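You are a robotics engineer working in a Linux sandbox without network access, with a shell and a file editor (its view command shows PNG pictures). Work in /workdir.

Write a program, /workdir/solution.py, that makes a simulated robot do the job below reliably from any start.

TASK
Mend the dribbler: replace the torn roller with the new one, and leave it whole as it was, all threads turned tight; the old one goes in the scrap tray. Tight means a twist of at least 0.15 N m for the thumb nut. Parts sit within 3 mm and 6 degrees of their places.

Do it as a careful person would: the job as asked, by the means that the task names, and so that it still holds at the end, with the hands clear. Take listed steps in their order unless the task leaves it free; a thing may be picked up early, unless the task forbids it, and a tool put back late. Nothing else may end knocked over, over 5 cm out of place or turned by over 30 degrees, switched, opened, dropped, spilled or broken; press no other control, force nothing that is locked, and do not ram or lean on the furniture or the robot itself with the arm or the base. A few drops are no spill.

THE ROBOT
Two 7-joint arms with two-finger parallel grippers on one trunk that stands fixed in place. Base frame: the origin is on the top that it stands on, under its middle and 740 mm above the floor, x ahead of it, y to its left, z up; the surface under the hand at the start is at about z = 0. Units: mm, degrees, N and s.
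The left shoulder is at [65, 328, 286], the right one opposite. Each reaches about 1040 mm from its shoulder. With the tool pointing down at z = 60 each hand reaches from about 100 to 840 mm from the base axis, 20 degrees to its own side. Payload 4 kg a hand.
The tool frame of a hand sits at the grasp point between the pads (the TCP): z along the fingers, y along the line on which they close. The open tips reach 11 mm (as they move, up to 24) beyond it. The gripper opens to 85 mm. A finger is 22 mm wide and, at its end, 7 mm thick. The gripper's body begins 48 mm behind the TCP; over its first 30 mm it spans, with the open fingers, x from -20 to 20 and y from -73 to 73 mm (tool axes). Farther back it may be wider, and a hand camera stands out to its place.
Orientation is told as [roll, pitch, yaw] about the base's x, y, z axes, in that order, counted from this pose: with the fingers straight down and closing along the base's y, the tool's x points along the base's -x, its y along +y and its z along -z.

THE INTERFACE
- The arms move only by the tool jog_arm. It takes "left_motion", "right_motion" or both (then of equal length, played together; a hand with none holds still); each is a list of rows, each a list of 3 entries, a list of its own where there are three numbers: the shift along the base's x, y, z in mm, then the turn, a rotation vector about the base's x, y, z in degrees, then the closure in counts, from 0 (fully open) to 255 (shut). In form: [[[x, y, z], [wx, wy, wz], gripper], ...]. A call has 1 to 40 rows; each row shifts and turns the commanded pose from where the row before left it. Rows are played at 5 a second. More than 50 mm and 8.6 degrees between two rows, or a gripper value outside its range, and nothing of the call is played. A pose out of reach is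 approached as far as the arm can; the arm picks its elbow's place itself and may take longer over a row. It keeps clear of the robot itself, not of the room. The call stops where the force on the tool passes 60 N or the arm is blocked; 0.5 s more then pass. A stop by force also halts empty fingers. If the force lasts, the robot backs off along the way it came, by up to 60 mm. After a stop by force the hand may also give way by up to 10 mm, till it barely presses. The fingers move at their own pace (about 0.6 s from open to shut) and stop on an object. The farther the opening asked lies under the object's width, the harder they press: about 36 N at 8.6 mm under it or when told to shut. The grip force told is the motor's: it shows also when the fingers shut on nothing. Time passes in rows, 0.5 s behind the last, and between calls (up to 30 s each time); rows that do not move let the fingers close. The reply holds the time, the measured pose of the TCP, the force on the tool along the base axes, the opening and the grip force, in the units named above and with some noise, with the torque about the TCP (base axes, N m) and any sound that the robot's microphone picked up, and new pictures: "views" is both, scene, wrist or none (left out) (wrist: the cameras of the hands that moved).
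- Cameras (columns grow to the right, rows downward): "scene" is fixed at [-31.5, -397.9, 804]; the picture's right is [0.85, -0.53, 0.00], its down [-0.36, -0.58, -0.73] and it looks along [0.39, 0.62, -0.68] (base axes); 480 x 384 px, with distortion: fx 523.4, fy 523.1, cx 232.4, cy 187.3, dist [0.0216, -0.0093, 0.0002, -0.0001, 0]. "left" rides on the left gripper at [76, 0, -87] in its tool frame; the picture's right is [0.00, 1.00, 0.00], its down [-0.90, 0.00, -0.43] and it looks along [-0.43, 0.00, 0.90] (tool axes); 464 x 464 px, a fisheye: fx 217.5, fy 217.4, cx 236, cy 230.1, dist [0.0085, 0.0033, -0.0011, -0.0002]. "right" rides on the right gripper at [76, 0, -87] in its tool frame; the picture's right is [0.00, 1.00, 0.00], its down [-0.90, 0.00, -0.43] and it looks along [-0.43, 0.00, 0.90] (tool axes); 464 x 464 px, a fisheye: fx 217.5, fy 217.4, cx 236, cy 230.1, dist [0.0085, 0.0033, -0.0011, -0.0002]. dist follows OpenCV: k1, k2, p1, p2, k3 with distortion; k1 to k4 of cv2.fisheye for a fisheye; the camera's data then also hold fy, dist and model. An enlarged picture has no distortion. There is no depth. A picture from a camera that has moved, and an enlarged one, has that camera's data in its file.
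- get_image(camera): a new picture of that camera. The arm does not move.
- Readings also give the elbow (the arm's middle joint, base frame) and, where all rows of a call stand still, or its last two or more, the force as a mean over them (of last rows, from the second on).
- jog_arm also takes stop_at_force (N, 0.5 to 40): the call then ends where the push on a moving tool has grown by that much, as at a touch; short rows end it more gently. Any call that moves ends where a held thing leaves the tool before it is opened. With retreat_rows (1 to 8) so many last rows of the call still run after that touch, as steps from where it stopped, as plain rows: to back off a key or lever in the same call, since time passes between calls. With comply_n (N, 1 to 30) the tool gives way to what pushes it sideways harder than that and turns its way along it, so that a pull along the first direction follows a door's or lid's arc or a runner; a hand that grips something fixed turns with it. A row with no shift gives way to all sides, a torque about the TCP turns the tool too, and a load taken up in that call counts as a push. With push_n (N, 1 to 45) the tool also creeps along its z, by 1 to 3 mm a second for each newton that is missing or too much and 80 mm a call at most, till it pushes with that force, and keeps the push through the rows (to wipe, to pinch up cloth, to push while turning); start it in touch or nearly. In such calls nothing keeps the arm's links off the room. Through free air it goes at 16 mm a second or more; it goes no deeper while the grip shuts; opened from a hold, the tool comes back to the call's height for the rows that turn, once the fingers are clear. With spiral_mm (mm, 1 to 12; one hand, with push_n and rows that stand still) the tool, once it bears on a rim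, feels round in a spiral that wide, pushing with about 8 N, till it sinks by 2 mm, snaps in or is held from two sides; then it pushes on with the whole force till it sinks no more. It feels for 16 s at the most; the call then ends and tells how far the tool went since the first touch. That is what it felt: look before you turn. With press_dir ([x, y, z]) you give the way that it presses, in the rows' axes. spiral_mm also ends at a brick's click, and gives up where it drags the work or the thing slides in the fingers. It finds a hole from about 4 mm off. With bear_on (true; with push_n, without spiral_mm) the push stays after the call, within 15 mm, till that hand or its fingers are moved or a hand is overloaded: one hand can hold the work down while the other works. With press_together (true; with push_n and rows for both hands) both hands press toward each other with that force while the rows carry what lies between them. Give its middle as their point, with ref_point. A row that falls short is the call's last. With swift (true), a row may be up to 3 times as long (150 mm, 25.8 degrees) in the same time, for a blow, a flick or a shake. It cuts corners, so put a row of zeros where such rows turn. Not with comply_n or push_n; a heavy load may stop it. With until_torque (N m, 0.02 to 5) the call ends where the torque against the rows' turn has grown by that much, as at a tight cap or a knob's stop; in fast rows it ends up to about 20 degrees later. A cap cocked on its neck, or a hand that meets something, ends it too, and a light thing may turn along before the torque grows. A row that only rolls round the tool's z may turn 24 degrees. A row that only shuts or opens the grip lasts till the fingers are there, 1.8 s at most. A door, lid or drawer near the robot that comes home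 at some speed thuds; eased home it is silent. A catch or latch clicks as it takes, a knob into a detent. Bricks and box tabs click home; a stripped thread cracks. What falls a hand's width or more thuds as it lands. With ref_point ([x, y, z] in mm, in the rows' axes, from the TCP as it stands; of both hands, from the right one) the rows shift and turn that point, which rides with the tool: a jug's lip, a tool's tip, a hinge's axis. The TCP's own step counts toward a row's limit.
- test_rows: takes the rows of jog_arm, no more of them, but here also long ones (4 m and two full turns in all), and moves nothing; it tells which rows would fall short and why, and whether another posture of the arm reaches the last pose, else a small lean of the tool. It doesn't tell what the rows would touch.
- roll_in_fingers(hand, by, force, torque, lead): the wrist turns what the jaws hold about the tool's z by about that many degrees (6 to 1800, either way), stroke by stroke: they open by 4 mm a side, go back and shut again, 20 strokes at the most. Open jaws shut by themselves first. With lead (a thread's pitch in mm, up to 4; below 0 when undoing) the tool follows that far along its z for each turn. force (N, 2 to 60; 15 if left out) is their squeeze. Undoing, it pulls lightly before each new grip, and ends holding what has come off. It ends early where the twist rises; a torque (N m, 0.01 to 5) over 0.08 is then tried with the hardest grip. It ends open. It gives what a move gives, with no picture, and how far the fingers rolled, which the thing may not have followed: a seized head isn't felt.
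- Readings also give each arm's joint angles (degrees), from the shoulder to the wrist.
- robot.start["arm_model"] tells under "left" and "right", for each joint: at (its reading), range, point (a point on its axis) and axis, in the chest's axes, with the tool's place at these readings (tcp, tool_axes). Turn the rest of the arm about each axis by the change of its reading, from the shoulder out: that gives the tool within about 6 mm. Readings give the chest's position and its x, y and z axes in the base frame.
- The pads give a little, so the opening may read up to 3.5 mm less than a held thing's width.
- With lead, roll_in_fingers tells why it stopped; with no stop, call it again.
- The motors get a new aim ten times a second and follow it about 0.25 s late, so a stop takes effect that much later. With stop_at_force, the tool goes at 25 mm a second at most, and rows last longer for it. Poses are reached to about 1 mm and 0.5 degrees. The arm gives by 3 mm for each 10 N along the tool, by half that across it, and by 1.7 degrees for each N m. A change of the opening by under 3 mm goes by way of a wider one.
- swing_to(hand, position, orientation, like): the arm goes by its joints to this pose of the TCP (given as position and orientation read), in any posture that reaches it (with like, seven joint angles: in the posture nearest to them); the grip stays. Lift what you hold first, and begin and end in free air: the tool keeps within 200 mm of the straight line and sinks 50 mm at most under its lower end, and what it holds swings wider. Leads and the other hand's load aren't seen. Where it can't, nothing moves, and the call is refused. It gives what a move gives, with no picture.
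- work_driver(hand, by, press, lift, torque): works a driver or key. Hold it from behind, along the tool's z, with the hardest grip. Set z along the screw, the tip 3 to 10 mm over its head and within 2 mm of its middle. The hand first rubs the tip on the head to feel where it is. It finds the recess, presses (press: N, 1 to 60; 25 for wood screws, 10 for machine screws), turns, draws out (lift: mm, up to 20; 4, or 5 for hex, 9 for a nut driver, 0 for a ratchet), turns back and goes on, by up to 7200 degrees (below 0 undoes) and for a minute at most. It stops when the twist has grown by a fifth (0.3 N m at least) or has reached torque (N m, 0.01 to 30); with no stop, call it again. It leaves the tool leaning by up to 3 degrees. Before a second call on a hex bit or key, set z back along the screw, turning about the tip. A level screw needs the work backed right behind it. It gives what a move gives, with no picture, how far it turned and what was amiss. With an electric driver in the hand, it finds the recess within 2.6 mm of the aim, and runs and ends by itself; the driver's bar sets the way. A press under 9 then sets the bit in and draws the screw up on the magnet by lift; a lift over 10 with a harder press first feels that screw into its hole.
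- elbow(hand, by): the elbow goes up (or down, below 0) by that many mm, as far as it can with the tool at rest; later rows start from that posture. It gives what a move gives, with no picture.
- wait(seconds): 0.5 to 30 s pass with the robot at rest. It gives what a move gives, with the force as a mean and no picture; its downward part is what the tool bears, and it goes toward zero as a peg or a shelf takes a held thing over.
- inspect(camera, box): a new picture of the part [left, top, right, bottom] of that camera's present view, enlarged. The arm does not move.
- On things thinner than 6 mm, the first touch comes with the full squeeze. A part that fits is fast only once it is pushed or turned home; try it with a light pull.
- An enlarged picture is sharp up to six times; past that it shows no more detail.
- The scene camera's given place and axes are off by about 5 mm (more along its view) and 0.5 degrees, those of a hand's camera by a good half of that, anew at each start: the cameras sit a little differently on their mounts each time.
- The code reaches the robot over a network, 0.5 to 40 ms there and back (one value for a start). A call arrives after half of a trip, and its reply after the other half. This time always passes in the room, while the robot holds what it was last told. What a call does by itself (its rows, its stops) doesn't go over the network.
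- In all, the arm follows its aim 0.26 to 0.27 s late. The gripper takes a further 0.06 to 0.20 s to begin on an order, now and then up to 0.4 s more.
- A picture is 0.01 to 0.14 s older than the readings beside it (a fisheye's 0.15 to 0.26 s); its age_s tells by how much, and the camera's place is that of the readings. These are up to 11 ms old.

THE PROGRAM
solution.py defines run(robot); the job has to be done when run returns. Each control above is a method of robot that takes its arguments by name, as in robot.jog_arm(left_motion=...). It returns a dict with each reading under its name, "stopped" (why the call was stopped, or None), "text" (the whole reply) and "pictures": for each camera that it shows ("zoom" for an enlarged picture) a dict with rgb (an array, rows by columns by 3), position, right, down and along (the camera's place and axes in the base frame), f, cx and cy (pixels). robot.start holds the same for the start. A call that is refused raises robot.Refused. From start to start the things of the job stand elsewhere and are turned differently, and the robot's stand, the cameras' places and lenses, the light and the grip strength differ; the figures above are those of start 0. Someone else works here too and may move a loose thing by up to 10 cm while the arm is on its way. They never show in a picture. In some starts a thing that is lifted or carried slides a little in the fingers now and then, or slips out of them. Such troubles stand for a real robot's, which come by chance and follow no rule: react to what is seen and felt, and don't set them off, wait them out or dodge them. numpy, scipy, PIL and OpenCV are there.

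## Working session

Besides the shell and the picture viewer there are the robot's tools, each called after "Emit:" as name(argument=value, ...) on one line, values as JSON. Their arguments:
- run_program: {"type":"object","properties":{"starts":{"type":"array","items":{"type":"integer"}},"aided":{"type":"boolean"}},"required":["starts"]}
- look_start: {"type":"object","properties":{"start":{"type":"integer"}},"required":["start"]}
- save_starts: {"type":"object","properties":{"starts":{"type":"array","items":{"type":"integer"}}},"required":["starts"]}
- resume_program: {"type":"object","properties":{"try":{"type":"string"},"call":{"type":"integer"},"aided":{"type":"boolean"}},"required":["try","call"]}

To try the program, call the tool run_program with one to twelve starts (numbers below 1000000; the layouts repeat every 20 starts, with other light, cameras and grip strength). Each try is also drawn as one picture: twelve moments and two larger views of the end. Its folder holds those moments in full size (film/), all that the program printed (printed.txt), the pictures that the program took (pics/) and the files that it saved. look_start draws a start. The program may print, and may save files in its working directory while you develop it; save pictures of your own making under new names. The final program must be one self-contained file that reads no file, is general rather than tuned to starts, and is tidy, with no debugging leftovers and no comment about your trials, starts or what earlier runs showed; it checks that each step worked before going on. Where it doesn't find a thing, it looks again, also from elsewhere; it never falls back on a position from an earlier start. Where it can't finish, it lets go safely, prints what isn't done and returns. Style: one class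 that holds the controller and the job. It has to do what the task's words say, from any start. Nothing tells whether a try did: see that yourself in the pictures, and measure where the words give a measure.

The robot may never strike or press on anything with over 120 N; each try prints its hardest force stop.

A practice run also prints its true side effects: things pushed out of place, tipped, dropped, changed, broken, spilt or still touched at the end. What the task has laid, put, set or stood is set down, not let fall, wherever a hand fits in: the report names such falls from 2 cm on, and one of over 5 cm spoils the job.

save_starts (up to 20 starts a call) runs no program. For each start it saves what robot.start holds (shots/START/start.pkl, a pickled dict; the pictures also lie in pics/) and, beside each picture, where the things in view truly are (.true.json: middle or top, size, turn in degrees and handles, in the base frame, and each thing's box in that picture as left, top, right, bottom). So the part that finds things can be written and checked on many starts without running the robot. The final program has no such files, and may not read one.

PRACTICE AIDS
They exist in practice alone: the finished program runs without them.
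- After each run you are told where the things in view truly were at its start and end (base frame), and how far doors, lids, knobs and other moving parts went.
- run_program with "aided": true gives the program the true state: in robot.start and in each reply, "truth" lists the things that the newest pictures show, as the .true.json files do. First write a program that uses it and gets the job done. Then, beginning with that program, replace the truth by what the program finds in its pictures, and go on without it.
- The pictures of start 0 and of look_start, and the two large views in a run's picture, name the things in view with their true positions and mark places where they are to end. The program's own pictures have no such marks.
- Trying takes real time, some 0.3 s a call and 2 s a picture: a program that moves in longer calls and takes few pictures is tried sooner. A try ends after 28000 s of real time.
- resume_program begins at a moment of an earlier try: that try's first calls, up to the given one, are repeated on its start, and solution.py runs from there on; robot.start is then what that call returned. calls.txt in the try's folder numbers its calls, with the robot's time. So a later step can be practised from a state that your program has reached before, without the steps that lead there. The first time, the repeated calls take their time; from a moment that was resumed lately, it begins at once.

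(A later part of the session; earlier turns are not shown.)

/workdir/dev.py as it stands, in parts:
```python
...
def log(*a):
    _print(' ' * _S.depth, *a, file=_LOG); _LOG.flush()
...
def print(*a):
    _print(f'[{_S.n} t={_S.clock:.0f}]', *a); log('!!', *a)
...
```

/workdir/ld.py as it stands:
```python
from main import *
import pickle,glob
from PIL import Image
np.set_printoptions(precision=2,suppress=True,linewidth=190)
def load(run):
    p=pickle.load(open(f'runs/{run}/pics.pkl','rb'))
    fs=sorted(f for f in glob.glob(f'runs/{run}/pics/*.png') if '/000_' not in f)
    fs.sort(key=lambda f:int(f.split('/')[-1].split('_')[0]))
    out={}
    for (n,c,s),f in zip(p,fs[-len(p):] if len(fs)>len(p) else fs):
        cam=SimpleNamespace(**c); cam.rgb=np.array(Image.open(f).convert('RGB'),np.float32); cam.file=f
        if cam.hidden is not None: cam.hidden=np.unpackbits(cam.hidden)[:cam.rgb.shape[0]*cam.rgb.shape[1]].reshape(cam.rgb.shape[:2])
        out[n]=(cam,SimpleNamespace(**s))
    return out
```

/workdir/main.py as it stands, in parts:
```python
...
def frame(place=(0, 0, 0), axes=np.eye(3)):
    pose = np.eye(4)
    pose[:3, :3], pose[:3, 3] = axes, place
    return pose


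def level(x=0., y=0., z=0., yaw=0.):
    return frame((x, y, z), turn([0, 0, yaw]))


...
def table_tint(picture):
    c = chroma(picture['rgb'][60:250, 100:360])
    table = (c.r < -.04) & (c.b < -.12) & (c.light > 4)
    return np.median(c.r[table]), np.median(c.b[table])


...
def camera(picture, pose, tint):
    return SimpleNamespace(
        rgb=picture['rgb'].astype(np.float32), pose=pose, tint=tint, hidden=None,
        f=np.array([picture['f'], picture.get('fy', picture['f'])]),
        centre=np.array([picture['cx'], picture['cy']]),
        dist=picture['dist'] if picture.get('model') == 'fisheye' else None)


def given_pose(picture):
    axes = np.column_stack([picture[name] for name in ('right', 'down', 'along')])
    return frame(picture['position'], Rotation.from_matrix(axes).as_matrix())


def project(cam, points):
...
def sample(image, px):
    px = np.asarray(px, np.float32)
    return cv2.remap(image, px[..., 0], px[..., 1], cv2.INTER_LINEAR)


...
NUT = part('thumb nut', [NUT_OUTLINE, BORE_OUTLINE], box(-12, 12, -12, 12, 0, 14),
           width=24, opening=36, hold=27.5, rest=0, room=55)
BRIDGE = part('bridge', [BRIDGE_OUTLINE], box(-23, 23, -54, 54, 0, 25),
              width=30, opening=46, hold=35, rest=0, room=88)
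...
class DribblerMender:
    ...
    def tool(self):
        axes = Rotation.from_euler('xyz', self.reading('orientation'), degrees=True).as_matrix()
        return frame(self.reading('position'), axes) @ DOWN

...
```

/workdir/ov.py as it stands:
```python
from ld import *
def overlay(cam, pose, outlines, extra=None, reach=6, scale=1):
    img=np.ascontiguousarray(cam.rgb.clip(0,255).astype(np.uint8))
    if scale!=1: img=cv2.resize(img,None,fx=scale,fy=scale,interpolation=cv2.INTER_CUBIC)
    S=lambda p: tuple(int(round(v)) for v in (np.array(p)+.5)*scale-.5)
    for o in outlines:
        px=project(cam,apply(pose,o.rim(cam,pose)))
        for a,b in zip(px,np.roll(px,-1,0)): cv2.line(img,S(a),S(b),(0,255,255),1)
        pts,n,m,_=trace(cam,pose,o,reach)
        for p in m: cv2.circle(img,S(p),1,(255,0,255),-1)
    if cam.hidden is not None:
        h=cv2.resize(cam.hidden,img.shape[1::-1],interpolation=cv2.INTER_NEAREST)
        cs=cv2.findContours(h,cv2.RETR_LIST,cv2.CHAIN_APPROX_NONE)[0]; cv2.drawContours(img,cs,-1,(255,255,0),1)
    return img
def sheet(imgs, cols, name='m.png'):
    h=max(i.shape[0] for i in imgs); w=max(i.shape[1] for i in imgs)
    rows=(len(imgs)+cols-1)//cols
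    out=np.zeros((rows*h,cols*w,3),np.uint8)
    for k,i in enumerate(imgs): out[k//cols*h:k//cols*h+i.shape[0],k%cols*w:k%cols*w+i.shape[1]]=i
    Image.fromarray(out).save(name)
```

```bash
cd /workdir && awk '/#124 /,/#145 /' runs/015_start8/log.txt | cut -c1-230; echo ...; awk '/#216 /,/#243 /' runs/015_start8/log.txt | cut -c1-260; echo =====; awk '/#165 /,/#173 /' runs/015_start18/log.txt | cut -c1-260
```

```text
  #124 277 2r  [358.2, 99.5, 123.5] [0.0, -0.7, -0.2] F [-0.5, -0.1, -0.2] M [-0.01, 0.04, 0.03] w 46.4 j7 116.1 ez 610 
  #125 278 2r  [358.4, 99.6, 123.9] [0.0, -0.8, -0.2] F [0.11, 0.09, 0.06] M [0.0, 0.0, -0.03] w 46.4 j7 116.1 ez 610 
  #126 inspect {'camera': 'right', 'box': [151, 147, 324, 321]}
     fit [-0.12  0.01 -0.   -0.    0.   -0.14] 0.99
  > take bridge [359.97  99.11  46.57] [ 0.08 -0.79 -0.16] [359.49  99.07  81.56] [ 0.08 -0.79 -0.16]
   #127 281 9r {'stop_at_force': 4} [358.7, 98.2, 80.3] [0.0, -0.7, -0.2] F [0.2, -0.3, -0.3] M [0.0, -0.02, 0.02] w 46.4 j7 115.0 ez 592 
   #128 282 1r  [359.1, 99.0, 81.4] [0.3, -0.8, -0.1] F [-0.34, 1.22, 0.32] M [-0.01, -0.01, 0.02] w 29.8 j7 115.3 ez 593 
   #129 284 5r {'stop_at_force': 15} [359.0, 97.6, 105.4] [0.3, -0.8, -0.1] F [0.6, -0.1, -0.1] M [0.0, 0.02, -0.02] w 0.0 j7 116.6 ez 606 
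 !! Trying again: the bridge slipped out of the fingers.
 > fetch bridge None
  > survey 40 -50 0
   #130 285 2r  [359.2, 97.8, 105.7] [0.3, -0.9, -0.1] F [-0.4, -0.6, 0.8] M [0.01, -0.01, -0.04] w 0.0 j7 116.5 ez 604 stopped in row 1 (right hand): the held thing left the tool; the commanded pose is now the measured one
 !! Trying again: the hand did not get to [359.  99. 119.].
 > fetch bridge None
  > survey 40 -50 0
   #131 286 2r  [359.2, 97.9, 119.1] [0.3, -0.8, -0.1] F [0.3, 1.1, -0.2] M [-0.03, 0.03, 0.0] w 0.0 j7 116.6 ez 608 
   #132 287 6r  [400.4, 49.4, 330.6] [0.1, -0.1, 0.0] F [-0.1, 0.8, 0.3] M [0.04, 0.04, -0.03] w 85.2 j7 127.1 ez 656 
   #133 get_image {'camera': 'right'}
  > spot_part . bridge [359.2  97.8 105.7] [ 0.3 -0.9 -0.1]
   = [365.05 107.66   0.  ] [  0.   0. 180.]
  > plan_grasp bridge [365.05 107.66   0.  ] [  0.   0. 180.] None
   = [365.05 107.66  35.  ] [ 0.  0. -0.] 46
  > locate bridge . [365.05 107.66 115.  ] [ 0.  0. -0.]
   #134 290 7r  [363.1, 164.7, 118.5] [-0.1, -0.1, 0.1] F [-0.5, -0.2, -0.4] M [0.03, 0.0, 0.0] w 46.3 j7 114.8 ez 571 
   #135 291 2r  [363.5, 164.5, 118.9] [0.0, -0.1, 0.0] F [-0.17, -0.03, 0.04] M [-0.05, -0.02, 0.03] w 46.6 j7 114.8 ez 573 
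   #136 inspect {'camera': 'right', 'box': [66, 141, 249, 324]}
   #137 292 3r  [364.5, 107.7, 118.4] [0.1, -0.1, 0.0] F [-0.5, -0.4, 0.2] M [0.0, 0.04, -0.02] w 46.6 j7 116.9 ez 604 
   #138 293 2r  [364.4, 107.7, 118.1] [0.0, -0.1, 0.0] F [0.2, -0.01, -0.12] M [0.01, -0.01, -0.02] w 46.6 j7 116.8 ez 604 
   #139 inspect {'camera': 'right', 'box': [130, 135, 323, 328]}
      fit [-17.21 -12.46  29.37   1.93  55.7   -2.02] 0.42
      fit [-24.2   -1.67  39.26  14.04  48.15   9.73] 0.42
      fit [-12.2   11.26  -0.83   1.39  -0.78   2.57] 0.08
      fit [-21.53  -1.83  31.58  13.84  55.89  11.13] 0.43
      fit [-6.58 -2.85 35.34 10.4  -9.77  0.06] 0.75
      fit [-14.63  -1.89  31.78  13.88  55.94  11.18] 0.42
   = [364.01 102.77  49.34] [10.49 -9.73 -0.84]
      TRUTH bearing bridge [360.0, 98.0, 67.0] -89.0 10
  > plan_grasp bridge [364.01 102.77  49.34] [10.49 -9.73 -0.84] None
   = [358.1   96.49  83.26] [10.49 -9.73 -0.84] 46
  #140 295 3r  [345.9, 83.9, 151.1] [10.5, -9.4, -0.9] F [-0.9, -0.3, -0.1] M [0.0, -0.02, -0.02] w 46.6 j7 111.5 ez 656 
  #141 296 2r  [351.4, 89.2, 124.2] [10.4, -9.3, -0.9] F [-0.5, 0.1, -0.4] M [0.03, -0.03, -0.06] w 46.6 j7 110.5 ez 642 
  #142 296 2r  [351.4, 89.1, 124.5] [10.5, -9.3, -0.9] F [0.31, -0.18, 0.13] M [0.02, 0.01, 0.01] w 46.6 j7 110.5 ez 645 
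  #143 inspect {'camera': 'right', 'box': [151, 147, 324, 320]}
     fit [ 1.4  -4.03 -0.    0.    0.    0.38] 0.47
 !! Trying again: the bridge has moved.
 > fetch bridge None
  > survey 40 -50 0
   #144 298 6r  [398.6, 49.8, 329.9] [0.1, -0.2, -0.3] F [0.2, 0.3, -0.1] M [0.0, 0.06, 0.02] w 85.2 j7 126.1 ez 658 
   #145 get_image {'camera': 'right'}
...
   #216 406 2r  [452.3, 280.8, 97.4] [-0.3, -0.2, 111.6] F [-0.1, -1.0, -0.6] M [-0.03, -0.03, -0.01] w 32.2 j7 -122.7 ez 372 
   #217 406 2r  [453.5, 280.7, 68.2] [0.0, -0.2, 112.1] F [-0.6, -0.4, -0.1] M [-0.03, -0.02, 0.02] w 32.2 j7 -119.9 ez 367 
   #218 407 2r  [453.6, 280.9, 68.7] [-0.1, -0.2, 112.0] F [0.04, -0.17, 0.17] M [0.0, -0.03, -0.02] w 32.2 j7 -119.9 ez 367 
   #219 inspect {'camera': 'right', 'box': [164, 154, 319, 309]}
      fit [-0.03 -0.28 -0.   -0.   -0.   -0.11] 0.9
   > take new roller [451.81 281.23   9.62] [ -0.     0.48 -68.15] [451.86 281.1   26.62] [  0.    -0.48 111.85]
    #220 410 9r {'stop_at_force': 4} [453.3, 279.8, 26.5] [0.0, -0.2, 112.0] F [0.0, 0.2, 0.1] M [-0.01, 0.03, -0.06] w 32.2 j7 -117.3 ez 355 
    #221 411 1r  [453.0, 279.6, 27.2] [0.2, -0.7, 112.0] F [0.16, 0.14, -0.06] M [0.0, 0.0, 0.02] w 17.7 j7 -116.9 ez 357 
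    #222 412 5r {'stop_at_force': 15} [453.9, 279.9, 51.3] [0.1, -0.7, 112.0] F [-0.4, -0.5, -0.3] M [0.04, 0.0, 0.02] w 17.7 j7 -118.0 ez 364 
  > bring_over [349.06  99.96  40.  ] [  0.     0.   -90.09] 15
   #223 414 4r  [451.8, 279.8, 116.6] [-0.2, -0.7, 112.0] F [-0.1, -0.6, 0.9] M [0.0, 0.02, -0.04] w 0.1 j7 -124.6 ez 372 
      >> heard: thud
 !! Trying again: the new roller slipped out of the fingers.
 > seat_new_roller
  > fetch new roller [349.06  99.96  40.  ] [  0.     0.   -90.09]
   > survey 40 -50 0
    #224 422 33r  [401.9, 50.1, 330.4] [-0.1, 0.1, -0.3] F [0.5, 0.4, -0.1] M [-0.04, 0.01, 0.02] w 85.2 j7 134.4 ez 656 
    #225 get_image {'camera': 'right'}
   > spot_part . new roller [451.86 281.1  116.  ] [  0.    -0.48 111.85]
    = [447.94 281.4    9.  ] [  0.    0.  113.2]
   > plan_grasp new roller [447.94 281.4    9.  ] [  0.    0.  113.2] [349.06  99.96  40.  ] [  0.     0.   -90.09]
    = [447.94 281.4   26.  ] [  0.    0.  113.2] 32
   > locate new roller . [447.94 281.4  106.  ] [  0.    0.  113.2]
    #226 429 32r  [398.8, 260.4, 115.0] [0.0, 0.1, 113.2] F [-0.8, 0.1, 0.3] M [0.01, 0.0, -0.04] w 32.2 j7 -110.9 ez 451 
    #227 430 2r  [398.6, 260.5, 115.4] [0.0, 0.1, 113.3] F [0.12, 0.21, -0.02] M [0.03, 0.01, -0.02] w 32.2 j7 -110.8 ez 451 
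    #228 inspect {'camera': 'right', 'box': [106, 121, 282, 297]}
    #229 432 3r  [446.1, 281.8, 105.3] [-0.1, 0.1, 112.9] F [-0.4, -0.4, -0.9] M [-0.01, 0.0, -0.02] w 32.2 j7 -122.6 ez 372 
    #230 433 2r  [446.1, 281.9, 105.7] [-0.2, 0.1, 112.9] F [-0.06, -0.08, -0.14] M [0.01, -0.02, 0.0] w 32.2 j7 -122.5 ez 374 
    #231 inspect {'camera': 'right', 'box': [174, 121, 358, 304]}
       fit [ 1.18  4.06  0.51 -5.66  3.06 -2.12] 0.91
       fit [-1.59 10.57  0.45 -6.1   3.93 -2.18] 0.91
       fit [ 3.93 -2.36  0.51 -4.61  0.24 -2.03] 0.91
       fit [ 0.66 -1.93  0.7   3.84  0.99  0.56] 0.95
    = [451.93 278.02  10.59] [  0.    -0.23 -68.23]
       TRUTH new roller [452.0, 279.0, 9.0] -68.0 13
   > plan_grasp new roller [451.93 278.02  10.59] [  0.    -0.23 -68.23] [349.06  99.96  40.  ] [  0.     0.   -90.09]
    = [451.91 278.08  27.59] [ -0.     0.23 111.77] 32
   #232 435 2r  [451.6, 279.1, 97.7] [-0.1, 0.1, 111.8] F [0.1, 0.0, -0.2] M [0.02, -0.01, 0.0] w 32.2 j7 -122.7 ez 373 
   #233 436 2r  [452.4, 278.0, 69.2] [0.0, 0.1, 111.7] F [-0.6, -0.1, 0.2] M [0.03, 0.02, 0.02] w 32.2 j7 -119.2 ez 375 
   #234 437 2r  [452.3, 278.3, 69.6] [-0.1, 0.1, 111.8] F [-0.09, -0.14, -0.18] M [0.02, -0.01, -0.04] w 32.2 j7 -119.2 ez 375 
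   #235 inspect {'camera': 'right', 'box': [162, 153, 317, 309]}
      fit [ 0.64 18.45  0.    0.    0.   -2.48] 0.06
 !! Trying again: the new roller has moved.
 > seat_new_roller
  > fetch new roller [349.06  99.96  40.  ] [  0.     0.   -90.09]
   > survey 40 -50 0
    #236 439 3r  [450.9, 278.3, 116.9] [-0.4, 0.1, 111.8] F [-0.6, 0.2, -0.7] M [-0.01, 0.01, 0.03] w 32.2 j7 -125.0 ez 372 
    #237 446 33r  [401.9, 51.7, 331.0] [0.1, 0.2, -0.3] F [-1.0, -0.2, 1.6] M [0.02, -0.01, 0.0] w 85.4 j7 138.7 ez 654 
    #238 get_image {'camera': 'right'}
   > spot_part . new roller [451.96 278.19  69.51] [ -0.     0.21 111.76]
    = [465.69 321.04   9.  ] [  0.     0.   175.91]
   > plan_grasp new roller [465.69 321.04   9.  ] [  0.     0.   175.91] [349.06  99.96  40.  ] [  0.     0.   -90.09]
    = [472.67 320.55  26.  ] [  0.     0.   175.91] 32
   > locate new roller . [472.67 320.55 106.  ] [  0.     0.   175.91]
    #239 453 24r  [470.4, 266.1, 115.7] [-0.2, 0.2, 175.8] F [-0.3, 0.1, 0.2] M [0.0, 0.01, 0.0] w 31.8 j7 -59.1 ez 370 
    #240 454 2r  [470.3, 266.1, 115.9] [-0.3, 0.2, 175.8] F [0.1, 0.07, -0.02] M [-0.01, -0.02, -0.01] w 31.8 j7 -59.1 ez 370 
    #241 inspect {'camera': 'right', 'box': [109, 155, 292, 338]}
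    #242 455 3r  [470.3, 266.1, 115.8] [-0.3, 0.2, 175.8] F [0.6, 0.0, -0.2] M [-0.02, -0.02, 0.02] w 31.8 j7 -59.1 ez 370 
       >> right hand out of reach, approached as far as the arm can: row 1 (row 1: joint 4 at its end (1 is at the shoulder); short by 30.0 mm and 1.0 degrees)
 !! Trying again: the hand did not get to [473. 321. 106.].
 > seat_new_roller
  > fetch new roller [349.06  99.96  40.  ] [  0.     0.   -90.09]
   > survey 40 -50 0
    #243 461 25r  [399.8, 49.2, 331.3] [0.0, 0.0, -0.2] F [-0.4, 0.1, 0.2] M [0.02, 0.0, 0.0] w 85.4 j7 137.6 ez 657 
=====
   #165 340 2r  [167.9, -133.3, 96.7] [0.1, -0.1, 106.1] F [0.2, 0.7, -0.2] M [0.0, 0.0, 0.0] w 31.5 j7 -155.7 ez 691 
   #166 341 2r  [165.7, -132.9, 70.2] [0.1, -0.1, 106.1] F [-0.2, -0.3, 1.0] M [0.04, -0.02, 0.02] w 31.5 j7 -158.5 ez 678 
   #167 342 2r  [165.8, -132.8, 70.3] [0.1, -0.1, 106.1] F [-0.21, 0.04, 0.12] M [0.03, 0.0, 0.0] w 31.5 j7 -158.6 ez 678 
   #168 inspect {'camera': 'right', 'box': [151, 149, 316, 315]}
      fit [-0.25  1.35 -0.   -0.   -0.    0.01] 0.81
   > take new roller [ 168.71 -132.8    10.76] [  0.     0.12 106.39] [ 168.7  -132.76   27.76] [  0.     0.12 106.39]
    #169 344 9r {'stop_at_force': 4} [168.4, -132.9, 55.7] [0.1, 0.2, 106.4] F [0.4, 1.5, -0.4] M [-0.02, -0.01, 0.01] w 31.5 j7 -175.1 ez 668 
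       >> right hand out of reach, approached as far as the arm can: row 4 (row 4: joint 4, 7 at its end (1 is at the shoulder); short by 5.0 mm and 0.0 degrees)
    #170 345 1r  [168.5, -132.8, 55.7] [0.1, 0.2, 106.3] F [0.05, -0.18, -0.1] M [0.01, -0.04, 0.03] w 0.1 j7 -175.1 ez 668 
    #171 346 1r  [168.4, -132.9, 55.6] [0.1, 0.2, 106.3] F [-0.03, 0.01, -0.17] M [-0.02, -0.01, 0.0] w 31.6 j7 -175.1 ez 668 
    #172 347 2r  [169.1, -132.5, 84.7] [0.0, 0.1, 106.3] F [0.1, -0.9, -0.2] M [0.0, -0.02, 0.0] w 31.6 j7 -166.2 ez 682 
 !! Trying again: the hand did not get to [ 169. -133.   58.].
 > seat_new_roller
  > fetch new roller [348.9   99.86  40.  ] [  0.   0. -90.]
   > survey 40 -50 0
    #173 348 3r  [168.7, -130.9, 116.3] [0.1, 0.2, 106.4] F [-0.3, -0.3, -0.6] M [0.0, 0.02, -0.03] w 31.6 j7 -154.6 ez 696 
```

```bash
cd /workdir && awk '/#222 /,/#236 /' runs/015_start5/log.txt | cut -c1-200; cat > t12.py <<'EOF'
from ov import *
imgs=[]
d=load('015_start5')
for n in (236,281,295):
    cam,s=d[n]
    imgs.append(overlay(cam,s.tool@s.held if s.load else level(372,54,60),NUT.outlines,reach=12))
d=load('015_start9')
print(sorted(d))
for n in (62,64): imgs.append(d[n][0].rgb.astype(np.uint8))
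d=load('015_start8')
imgs.append(overlay(d[139][0],frame([364,102.8,49.3],Rotation.from_euler('xyz',[10.5,-9.7,-.8],degrees=True).as_matrix()),BRIDGE.outlines))
sheet(imgs,3)
EOF
python3 t12.py
```

```text
     #222 inspect {'camera': 'right', 'box': [119, 180, 216, 277]}
     #223 413 3r  [241.5, 125.7, 108.1] [0.0, 0.0, 0.0] F [0.3, 0.2, -0.7] M [0.01, 0.02, 0.0] w 35.9 j7 100.1 ez 617 
     #224 414 2r  [241.5, 125.9, 107.9] [-0.1, 0.0, 0.0] F [0.0, 0.15, 0.14] M [0.0, -0.01, 0.05] w 35.9 j7 100.1 ez 617 
     #225 inspect {'camera': 'right', 'box': [173, 184, 283, 294]}
        fit [-0.65  1.5   0.55  0.2   0.6   0.64] 0.96
        fit [  3.9    7.18   3.25 -11.91 -28.7   14.78] 0.53
        fit [-0.65 -5.53  0.57  0.1   0.54  6.87] 0.95
     = [239.17 129.8    0.55] [ 0.6  -0.21 90.64]
        TRUTH thumb nut [239.0, 129.0, 7.0] -80.0 0
        TRUTH thumb nut [470.0, 10.0, 7.0] -84.0 0
    > plan_grasp thumb nut [239.17 129.8    0.55] [ 0.6  -0.21 90.64] None
     = [239.46 129.71  28.05] [0.21 0.6  0.64] 36
    #226 415 2r  [240.8, 128.8, 97.4] [0.2, 0.4, 0.5] F [0.0, 0.5, 0.3] M [-0.04, 0.01, -0.02] w 35.9 j7 100.5 ez 608 
    #227 416 2r  [240.6, 130.8, 70.5] [0.2, 0.3, 0.5] F [0.6, -0.2, 0.1] M [-0.01, 0.03, 0.02] w 35.9 j7 100.1 ez 599 
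    #228 417 2r  [240.6, 130.8, 70.5] [0.2, 0.3, 0.5] F [-0.16, -0.18, 0.23] M [-0.01, 0.0, -0.03] w 35.9 j7 100.1 ez 599 
    #229 inspect {'camera': 'right', 'box': [189, 187, 279, 277]}
       fit [-0.03 -0.    0.   -0.   -0.    1.12] 0.83
    > take thumb nut [239.17 129.8    0.55] [ 0.6  -0.21 90.64] [239.46 129.71  28.05] [0.21 0.6  0.64]
     #230 420 9r {'stop_at_force': 4} [237.4, 130.6, 26.5] [0.2, 0.4, 0.5] F [0.4, 0.9, 0.7] M [0.01, -0.01, 0.0] w 35.9 j7 98.3 ez 576 
     #231 421 1r  [237.5, 130.5, 26.7] [0.5, 0.7, 0.5] F [-0.28, 0.15, 0.07] M [-0.01, 0.0, -0.02] w 23.6 j7 98.7 ez 576 
     #232 422 5r {'stop_at_force': 15} [238.9, 130.8, 50.7] [0.6, 0.7, 0.5] F [-1.1, -0.4, 0.0] M [-0.01, -0.01, 0.02] w 23.6 j7 99.2 ez 587 
   #233 424 4r  [237.7, 131.9, 117.7] [0.1, 0.6, 0.5] F [-0.3, -1.1, -0.9] M [-0.01, -0.04, 0.0] w 23.6 j7 101.1 ez 618 
   #234 426 7r  [373.3, 55.7, 115.7] [-0.1, 0.1, -17.0] F [0.0, 0.3, 0.4] M [-0.05, 0.01, 0.02] w 23.6 j7 104.2 ez 620 
   > measure_load
    #235 426 2r  [373.1, 55.8, 116.0] [-0.1, 0.2, -17.0] F [0.2, 0.06, -0.49] M [-0.02, 0.01, 0.01] w 23.6 j7 104.2 ez 620 
    #236 inspect {'camera': 'right', 'box': [190, 224, 280, 314]}
[4, 7, 10, 13, 16, 19, 22, 24, 62, 64, 67, 70, 73, 76, 79, 82, 84, 87, 90, 93, 95, 98, 101, 104, 106, 109, 112, 115, 117, 120, 123, 126, 129, 132]
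```

View /workdir/m.png

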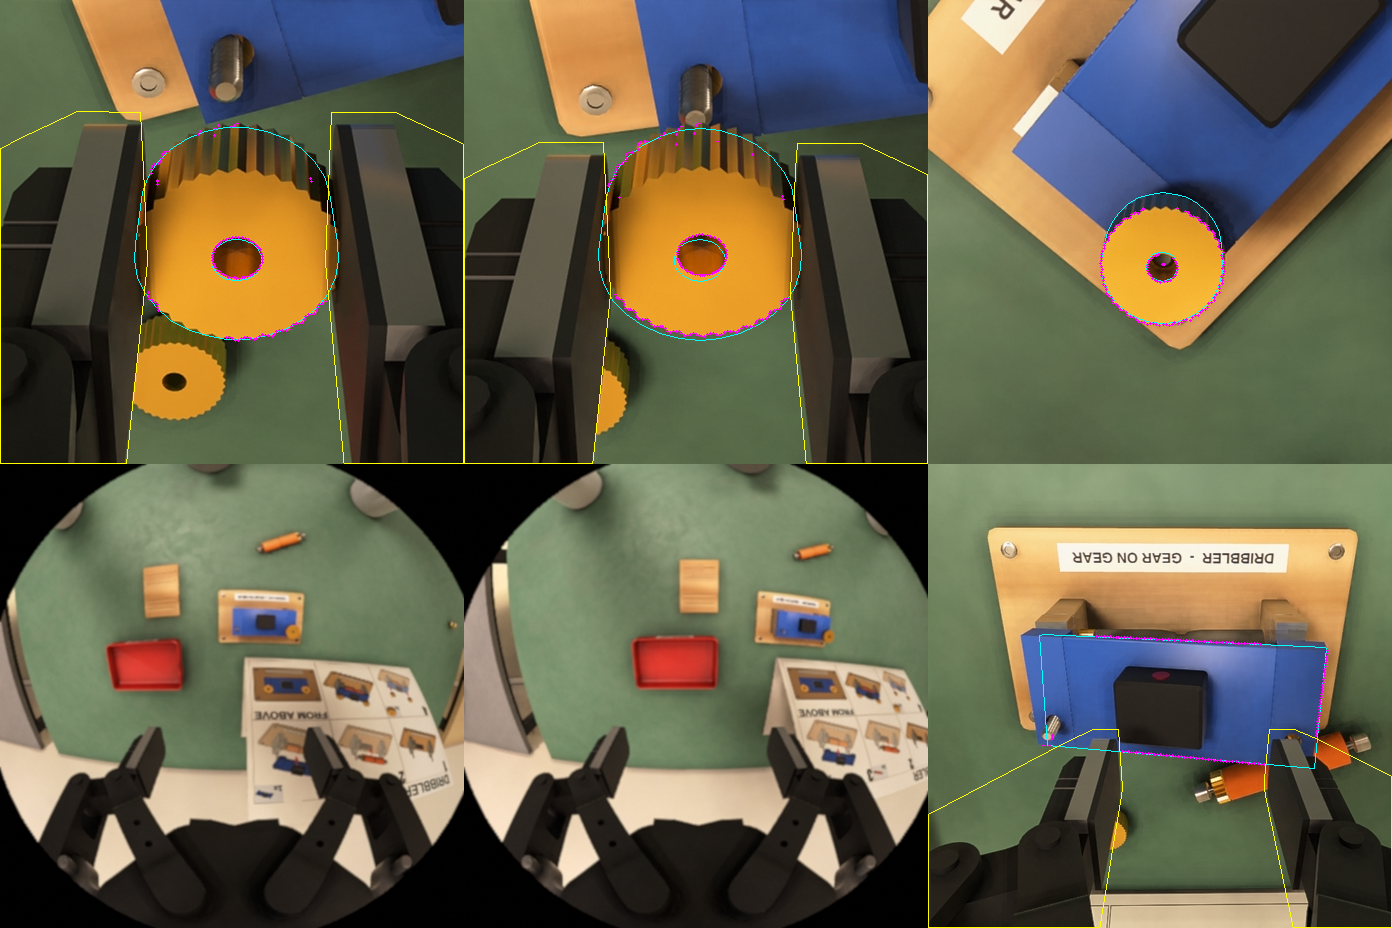

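View /workdir/runs/015_start9/film.png

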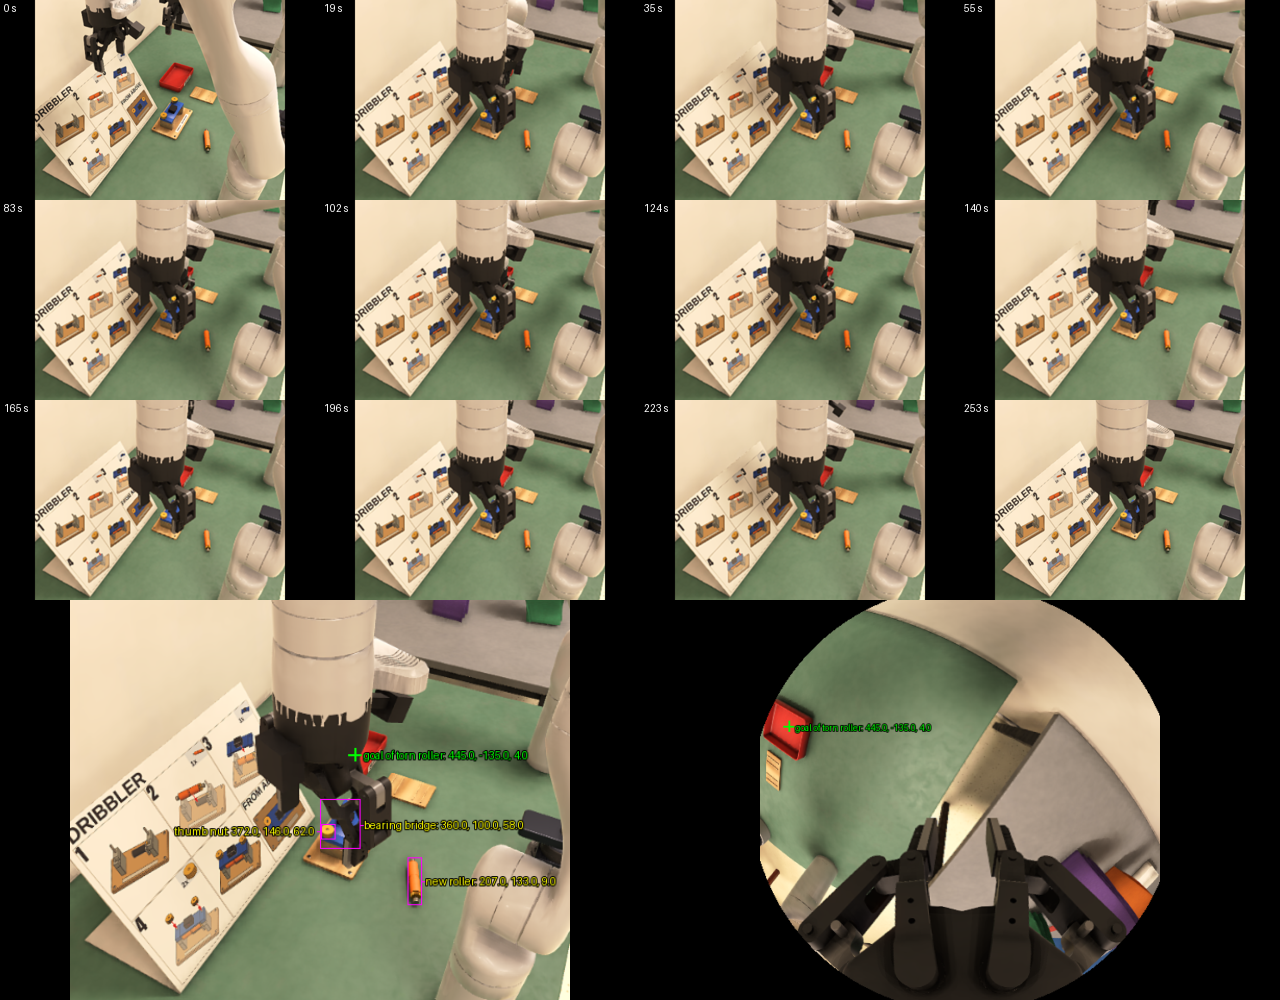

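```bash
cd /workdir && cat > st1.py <<'EOF'
import re,glob,sys
import numpy as np
for f in sorted(glob.glob(f'runs/{sys.argv[1]}_start*/log.txt')):
    L=open(f).read().split('\n')
    for i,l in enumerate(L):
        if '> put_nut_on' in l:
            seat=l.split('[')[1].split(']')[0]
            out=[]
            for k in L[i+1:]:
                if '> straddle' in k or '!!' in k: break
                out.append(k)
            t=[k for k in out if 'held [' in k]
            if not t: continue
            j=out.index(t[-1])
            print(f.split('/')[1],seat,'|',t[-1].strip()[:26], '| q', [k.split()[-1] for k in out[j-3:j]])
            for k in out[j:]:
                if '#' in k: print('      ',re.sub(r"\{.*?\}",lambda m:m.group(0)[2:7],k.strip())[:118])
EOF
python3 st1.py 015
```

```text
015_start1 372.07  53.98  55.   | held [-0.85 -0.29 27.36] [ | q ['0.71', '0.7', '0.31']
       #250 456 3r  [370.9, 53.5, 101.2] [-0.1, 0.0, -8.7] F [0.3, 0.0, -0.4] M [0.0, -0.01, 0.03] w 24.1 j7 107.0 ez 611
       #251 458 12r stop_ [371.1, 54.4, 88.4] [-0.1, 0.0, -8.7] F [-0.6, -0.4, 0.8] M [-0.03, 0.03, -0.02] w 23.5 j7 106.5 ez
       #252 460 1r  [371.1, 54.4, 88.3] [-0.1, 0.0, -8.7] F [-0.15, 0.15, -0.27] M [0.0, 0.01, -0.02] w 30.6 j7 106.5 ez 604
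015_start1 372.17 145.98  55.   | held [ 0.96 -0.01 26.03] [ | q ['0.75', '0.04', '0.43']
       #321 601 3r  [373.8, 145.5, 99.4] [0.0, 0.0, -2.7] F [-0.4, 0.2, 0.4] M [-0.01, 0.01, 0.01] w 23.1 j7 105.4 ez 561
       #322 603 12r stop_ [373.5, 145.6, 94.1] [0.0, 0.1, -2.7] F [-0.7, -0.1, -0.1] M [0.05, 0.02, -0.01] w 23.1 j7 105.2 ez
       #323 612 5r push_ [372.5, 145.6, 86.0] [0.9, -0.3, -3.2] F [-1.7, -0.09, 6.6] M [-0.03, 0.02, -0.02] w 23.1 j7 104.0 e
       #324 613 1r  [372.6, 145.5, 85.9] [0.8, -0.3, -3.2] F [-0.42, 0.03, 0.18] M [0.01, -0.02, -0.01] w 31.7 j7 104.0 ez 55
015_start11 371.98  53.97  55.   | held [ 0.29 -0.06 27.23] [ | q ['0.71', '0.25', '0.32']
       #251 461 3r  [372.5, 54.4, 101.4] [0.0, -0.3, -8.4] F [0.5, 0.0, 0.0] M [-0.02, 0.0, 0.0] w 23.8 j7 113.8 ez 615
       #252 464 13r stop_ [372.1, 54.1, 87.8] [-0.1, -0.2, -8.4] F [0.4, -0.8, 0.3] M [-0.04, 0.0, 0.03] w 23.8 j7 113.4 ez 6
       #253 465 1r  [372.1, 54.1, 87.7] [-0.1, -0.2, -8.4] F [-0.26, 0.03, 0.28] M [-0.03, 0.03, 0.04] w 30.7 j7 113.4 ez 609
015_start11 372.22 145.97  55.   | held [ 0.    0.08 28.19] [ | q ['0.76', '0.49', '0.76']
       #321 605 3r  [371.9, 145.5, 101.9] [-0.1, 0.0, -4.4] F [0.7, -0.5, -0.1] M [-0.04, -0.03, 0.0] w 23.1 j7 104.9 ez 565
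       #322 608 12r stop_ [371.7, 146.0, 88.9] [-0.1, 0.0, -4.4] F [-0.3, 0.9, -0.1] M [0.04, -0.03, 0.02] w 23.1 j7 105.4 ez
       #323 609 1r  [371.7, 146.0, 88.9] [-0.1, 0.0, -4.4] F [0.11, 0.08, 0.1] M [0.02, -0.01, -0.03] w 31.4 j7 105.4 ez 565
015_start13 371.97  53.91  55.   | held [ 0.65  0.25 25.49] [ | q ['0.68', '0.27', '0.38']
       #265 471 3r  [372.8, 53.1, 98.8] [-0.1, 0.1, -10.1] F [-0.5, -0.5, -0.9] M [-0.01, 0.0, 0.01] w 24.1 j7 106.0 ez 608
       #266 474 12r stop_ [372.0, 53.7, 86.7] [0.0, 0.0, -10.1] F [-0.9, -0.1, 0.4] M [0.06, -0.03, 0.01] w 24.1 j7 105.5 ez 
       #267 475 1r  [372.1, 53.4, 86.5] [0.0, 0.0, -10.1] F [-0.05, 0.05, -0.14] M [0.0, -0.01, -0.02] w 31.1 j7 105.5 ez 605
015_start13 371.97 145.91  55.   | held [ 0.88  0.03 26.91] [ | q ['0.72', '0.43', '0.08']
       #339 620 3r  [372.5, 145.4, 100.8] [0.0, 0.1, -2.8] F [0.2, -0.1, -1.6] M [-0.02, 0.01, 0.02] w 24.2 j7 105.9 ez 568
       #340 623 12r stop_ [372.5, 146.1, 88.1] [0.0, 0.1, -2.8] F [0.3, 0.2, 0.0] M [0.06, -0.03, 0.0] w 24.2 j7 105.6 ez 556
       #341 624 1r  [373.3, 145.2, 88.0] [0.0, 0.1, -2.8] F [0.2, 0.03, 0.04] M [-0.01, 0.02, 0.0] w 30.6 j7 105.7 ez 557
015_start14 372.01  53.88  55.   | held [ 1.15  0.42 26.09] [ | q ['0.64', '0.13', '0.32']
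       #238 467 3r  [373.2, 52.7, 98.5] [-0.1, -0.1, -19.0] F [0.5, 1.0, -0.7] M [0.0, -0.01, -0.02] w 23.8 j7 106.4 ez 618
       #239 468 12r stop_ [373.1, 52.2, 95.2] [-0.1, 0.0, -19.0] F [-0.1, 0.5, 0.2] M [0.01, -0.01, 0.0] w 23.8 j7 106.4 ez 6
       #240 471 5r push_ [372.5, 53.7, 86.9] [0.2, 0.0, -19.0] F [-0.81, -0.16, 5.22] M [0.02, 0.02, 0.0] w 23.2 j7 106.1 ez 
       #241 472 1r  [372.5, 53.6, 86.8] [0.2, 0.0, -19.0] F [0.07, 0.19, 0.28] M [0.01, 0.02, 0.0] w 31.3 j7 106.1 ez 610
015_start14 372.02 145.88  55.   | held [ 1.05  0.03 27.09] [ | q ['0.76', '0.11', '0.27']
       #312 618 3r  [372.8, 144.3, 101.0] [0.0, 0.1, -20.8] F [-0.1, -0.2, -0.2] M [-0.01, -0.02, -0.01] w 23.5 j7 91.6 ez 57
       #313 620 12r stop_ [373.8, 144.0, 96.3] [0.0, 0.1, -20.8] F [0.7, 0.3, 0.1] M [-0.04, 0.0, -0.02] w 23.5 j7 91.6 ez 56
       #314 623 5r push_ [373.0, 145.5, 88.1] [0.1, 0.1, -20.8] F [-1.14, -0.56, 4.89] M [0.04, -0.01, -0.02] w 23.5 j7 91.2 
       #315 624 1r  [373.0, 145.5, 88.0] [0.1, 0.1, -20.8] F [0.04, 0.39, -0.01] M [0.0, -0.05, 0.01] w 31.3 j7 91.2 ez 566
015_start15 372.04  53.88  55.   | held [ 0.42  0.35 26.69] [ | q ['0.71', '0.06', '0.39']
       #239 434 3r  [372.6, 53.8, 100.3] [0.1, 0.2, -8.6] F [-0.1, -0.1, -0.5] M [0.0, -0.04, -0.01] w 23.7 j7 111.3 ez 612
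       #240 437 12r stop_ [372.5, 53.8, 87.5] [0.2, 0.2, -8.6] F [-0.8, 0.4, -0.2] M [0.06, -0.02, 0.0] w 23.5 j7 111.0 ez 60
       #241 438 1r  [372.8, 53.6, 87.4] [0.2, 0.2, -8.6] F [-0.03, 0.0, 0.14] M [-0.03, -0.01, -0.04] w 31.4 j7 111.0 ez 607
015_start15 372.07 145.88  55.   | held [ 1.87  0.62 25.98] [ | q ['0.75', '0.23', '0.73']
       #308 581 3r  [373.6, 144.0, 100.4] [0.1, -0.2, -2.8] F [0.0, 0.5, 0.3] M [0.02, -0.01, -0.01] w 24.2 j7 108.5 ez 570
       #309 583 13r stop_ [373.6, 145.8, 86.6] [0.0, -0.2, -2.8] F [-0.5, 0.2, 0.0] M [-0.07, 0.03, 0.01] w 24.2 j7 108.1 ez 
       #310 584 1r  [373.6, 145.8, 86.5] [0.0, -0.2, -2.8] F [0.12, -0.24, 0.13] M [-0.02, -0.02, 0.0] w 30.5 j7 108.1 ez 562
015_start16 372.   53.9  55.  | held [ 0.99  0.17 28.18] [ | q ['0.7', '0.32', '0.14']
       #237 432 3r  [372.7, 53.8, 103.0] [-0.1, -0.2, -8.5] F [0.2, 0.2, -1.2] M [0.0, 0.0, -0.01] w 23.8 j7 100.0 ez 602
       #238 435 13r stop_ [373.0, 53.7, 88.8] [0.0, -0.2, -8.5] F [-1.2, 0.5, 1.0] M [0.05, 0.02, 0.02] w 23.8 j7 99.3 ez 598
       #239 437 1r  [373.6, 53.1, 88.6] [0.0, -0.2, -8.5] F [-0.16, 0.11, 0.12] M [-0.01, 0.0, 0.0] w 31.5 j7 99.4 ez 595
015_start16 372.06 145.9   55.   | held [-1.23  0.37 28.14] [ | q ['0.81', '0.15', '0.79']
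       #306 582 3r  [370.2, 145.0, 102.2] [0.1, -0.2, -11.0] F [0.0, -0.1, -0.5] M [-0.01, -0.03, 0.03] w 23.8 j7 98.7 ez 568
       #307 585 13r stop_ [370.6, 146.3, 88.8] [0.1, -0.2, -11.0] F [-1.0, 0.0, -0.3] M [0.01, -0.03, 0.01] w 23.8 j7 98.3 ez
       #308 586 1r  [370.5, 146.2, 88.7] [0.1, -0.2, -11.0] F [0.01, 0.19, 0.01] M [0.0, -0.01, -0.02] w 30.8 j7 98.3 ez 564
015_start18 371.9   53.87  55.   | held [-0.12  0.05 26.94] [ | q ['0.75', '0.13', '0.21']
       #275 511 3r  [371.6, 53.2, 100.6] [-0.1, 0.0, -8.4] F [0.3, 0.7, -0.4] M [0.02, 0.0, -0.02] w 23.9 j7 116.5 ez 616
       #276 513 12r stop_ [371.8, 53.9, 87.6] [-0.1, 0.0, -8.4] F [-0.8, 1.4, 0.5] M [-0.04, 0.04, -0.03] w 23.8 j7 117.2 ez 
       #277 514 1r  [372.3, 53.0, 87.6] [-0.1, 0.0, -8.4] F [-0.34, 0.33, -0.1] M [0.0, -0.01, -0.01] w 31.0 j7 117.3 ez 606
015_start18 371.9  145.87  55.   | held [ 0.2   0.23 27.88] [ | q ['0.67', '0.35', '0.68']
       #352 662 3r  [371.2, 145.6, 101.7] [0.0, 0.1, -4.6] F [0.0, 0.5, -0.1] M [0.0, -0.03, -0.03] w 23.8 j7 106.5 ez 567
       #353 664 12r stop_ [372.0, 146.0, 88.0] [0.0, 0.1, -4.6] F [0.2, 0.3, -0.5] M [-0.05, 0.02, 0.0] w 23.8 j7 106.2 ez 56
       #354 666 1r  [372.0, 146.0, 88.0] [0.0, 0.1, -4.6] F [0.15, 0.05, 0.08] M [-0.02, -0.01, 0.03] w 31.0 j7 106.2 ez 562
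015_start4 372.03  53.93  55.   | held [ 0.95  0.38 25.75] [ | q ['0.68', '0.08', '0.33']
       #236 419 3r  [373.4, 52.4, 99.6] [0.2, 0.2, -8.5] F [0.1, -0.7, -1.2] M [0.01, 0.02, 0.02] w 23.8 j7 106.5 ez 611
       #237 422 12r stop_ [372.7, 53.7, 86.4] [0.3, 0.2, -8.5] F [0.0, 1.0, 0.3] M [0.12, -0.05, -0.02] w 23.8 j7 105.8 ez 60
       #238 423 1r  [373.1, 53.1, 86.3] [0.0, -0.2, -8.5] F [-0.03, 0.16, 0.31] M [-0.01, -0.01, 0.04] w 31.6 j7 105.4 ez 602
015_start4 372.18 145.93  55.   | held [ 0.22  0.39 26.1 ] [ | q ['0.75', '0.37', '0.4']
       #313 568 3r  [372.1, 147.7, 99.4] [0.1, -0.1, -2.6] F [0.5, 0.6, -1.1] M [-0.02, -0.01, 0.03] w 24.2 j7 109.4 ez 570
       #314 570 12r stop_ [372.5, 146.4, 93.1] [0.0, 0.0, -2.6] F [-0.3, -0.8, -1.0] M [-0.04, 0.03, 0.0] w 24.2 j7 109.3 ez 
       #315 588 5r push_ [372.1, 145.9, 85.1] [0.1, -0.5, -1.4] F [-0.36, -1.35, 6.58] M [0.05, 0.02, 0.03] w 23.8 j7 109.0 e
       #316 590 1r  [372.1, 145.9, 85.1] [0.1, -0.5, -1.4] F [-0.01, 0.1, 0.11] M [-0.02, -0.01, -0.02] w 31.4 j7 109.0 ez 56
015_start5 371.99  53.83  55.   | held [ 0.43  0.24 29.87] [ | q ['0.65', '0.1', '0.08']
       #282 479 3r  [371.9, 55.1, 103.1] [0.1, 0.2, -8.7] F [0.2, -0.8, 1.0] M [0.03, 0.03, 0.0] w 23.7 j7 109.0 ez 614
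       #283 481 12r stop_ [372.8, 54.2, 97.0] [0.0, 0.2, -8.7] F [-0.2, 0.0, -1.1] M [0.0, 0.03, 0.0] w 23.7 j7 108.9 ez 607 
       #284 499 5r push_ [372.6, 53.8, 88.3] [0.5, 0.1, -7.6] F [-0.42, -0.75, 7.02] M [0.02, 0.02, 0.04] w 23.1 j7 108.6 ez 
       #285 500 1r  [372.6, 53.7, 88.2] [0.5, 0.1, -7.7] F [-0.05, 0.0, -0.03] M [0.02, -0.03, -0.03] w 31.4 j7 108.4 ez 609
015_start7 371.96  53.94  55.   | held [-0.82 -0.06 27.76] [ | q ['0.51', '0.14', '0.07']
       #235 430 3r  [371.1, 53.9, 101.5] [-0.1, 0.0, -17.1] F [0.3, 0.3, -0.5] M [0.0, 0.0, -0.04] w 24.1 j7 106.9 ez 616
       #236 433 12r stop_ [370.8, 54.3, 88.9] [0.0, 0.0, -17.1] F [-0.1, 0.4, 0.3] M [0.03, 0.0, 0.01] w 24.1 j7 106.6 ez 611
       #237 434 1r  [370.8, 54.3, 88.8] [-0.1, 0.0, -17.1] F [-0.04, 0.17, 0.05] M [-0.02, -0.02, -0.03] w 30.7 j7 106.6 ez 6
015_start7 372.14 145.94  55.   | held [ 1.21 -0.31 26.2 ] [ | q ['0.65', '0.35', '0.47']
       #312 580 3r  [373.6, 146.8, 99.9] [0.1, 0.0, -2.9] F [-0.4, 0.3, -0.7] M [-0.04, 0.02, 0.02] w 24.0 j7 109.2 ez 570
       #313 582 12r stop_ [373.1, 146.2, 93.9] [0.0, 0.0, -2.9] F [0.9, 0.1, 0.6] M [-0.03, 0.01, 0.0] w 24.0 j7 109.0 ez 566
       #314 591 5r push_ [372.7, 145.3, 86.8] [1.3, -0.2, -3.2] F [-1.1, -1.23, 6.75] M [0.01, 0.0, 0.03] w 24.0 j7 108.3 ez 
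       #315 592 1r  [372.8, 145.4, 86.8] [1.3, -0.2, -3.2] F [-0.12, -0.47, -0.13] M [-0.03, -0.03, 0.01] w 30.6 j7 108.3 ez 
```

```bash
cd /workdir && cat > t16.py <<'EOF'
from ov import *
imgs=[]
for k in (9,2,17,5,12,0):
    st=pickle.load(open(f'shots/{k}/start.pkl','rb'))
    row=[]
    for h in ('left','right'):
        p=st['pictures'][h]
        cam=camera(p,given_pose(p),table_tint(p))
        G=np.stack(np.meshgrid(np.arange(-300,900,4.),np.arange(-900,1100,4.),[0.],indexing='ij'),-1)[:,:,0]
        im=sample(cam.rgb,project(cam,G)).astype(np.uint8)
        for v in range(-800,1100,200): cv2.line(im,((v+900)//4,0),((v+900)//4,300),(255,255,0) if v==0 else (0,0,0),1)
        for v in range(-200,900,200): cv2.line(im,(0,(v+300)//4),(500,(v+300)//4),(255,255,0) if v==0 else (0,0,0),1)
        cv2.putText(im,f'{k} {h}',(5,20),0,.6,(255,0,255),2)
        imgs.append(im)
sheet(imgs,4)
EOF
python3 t16.py
```

```text
(no output)
```

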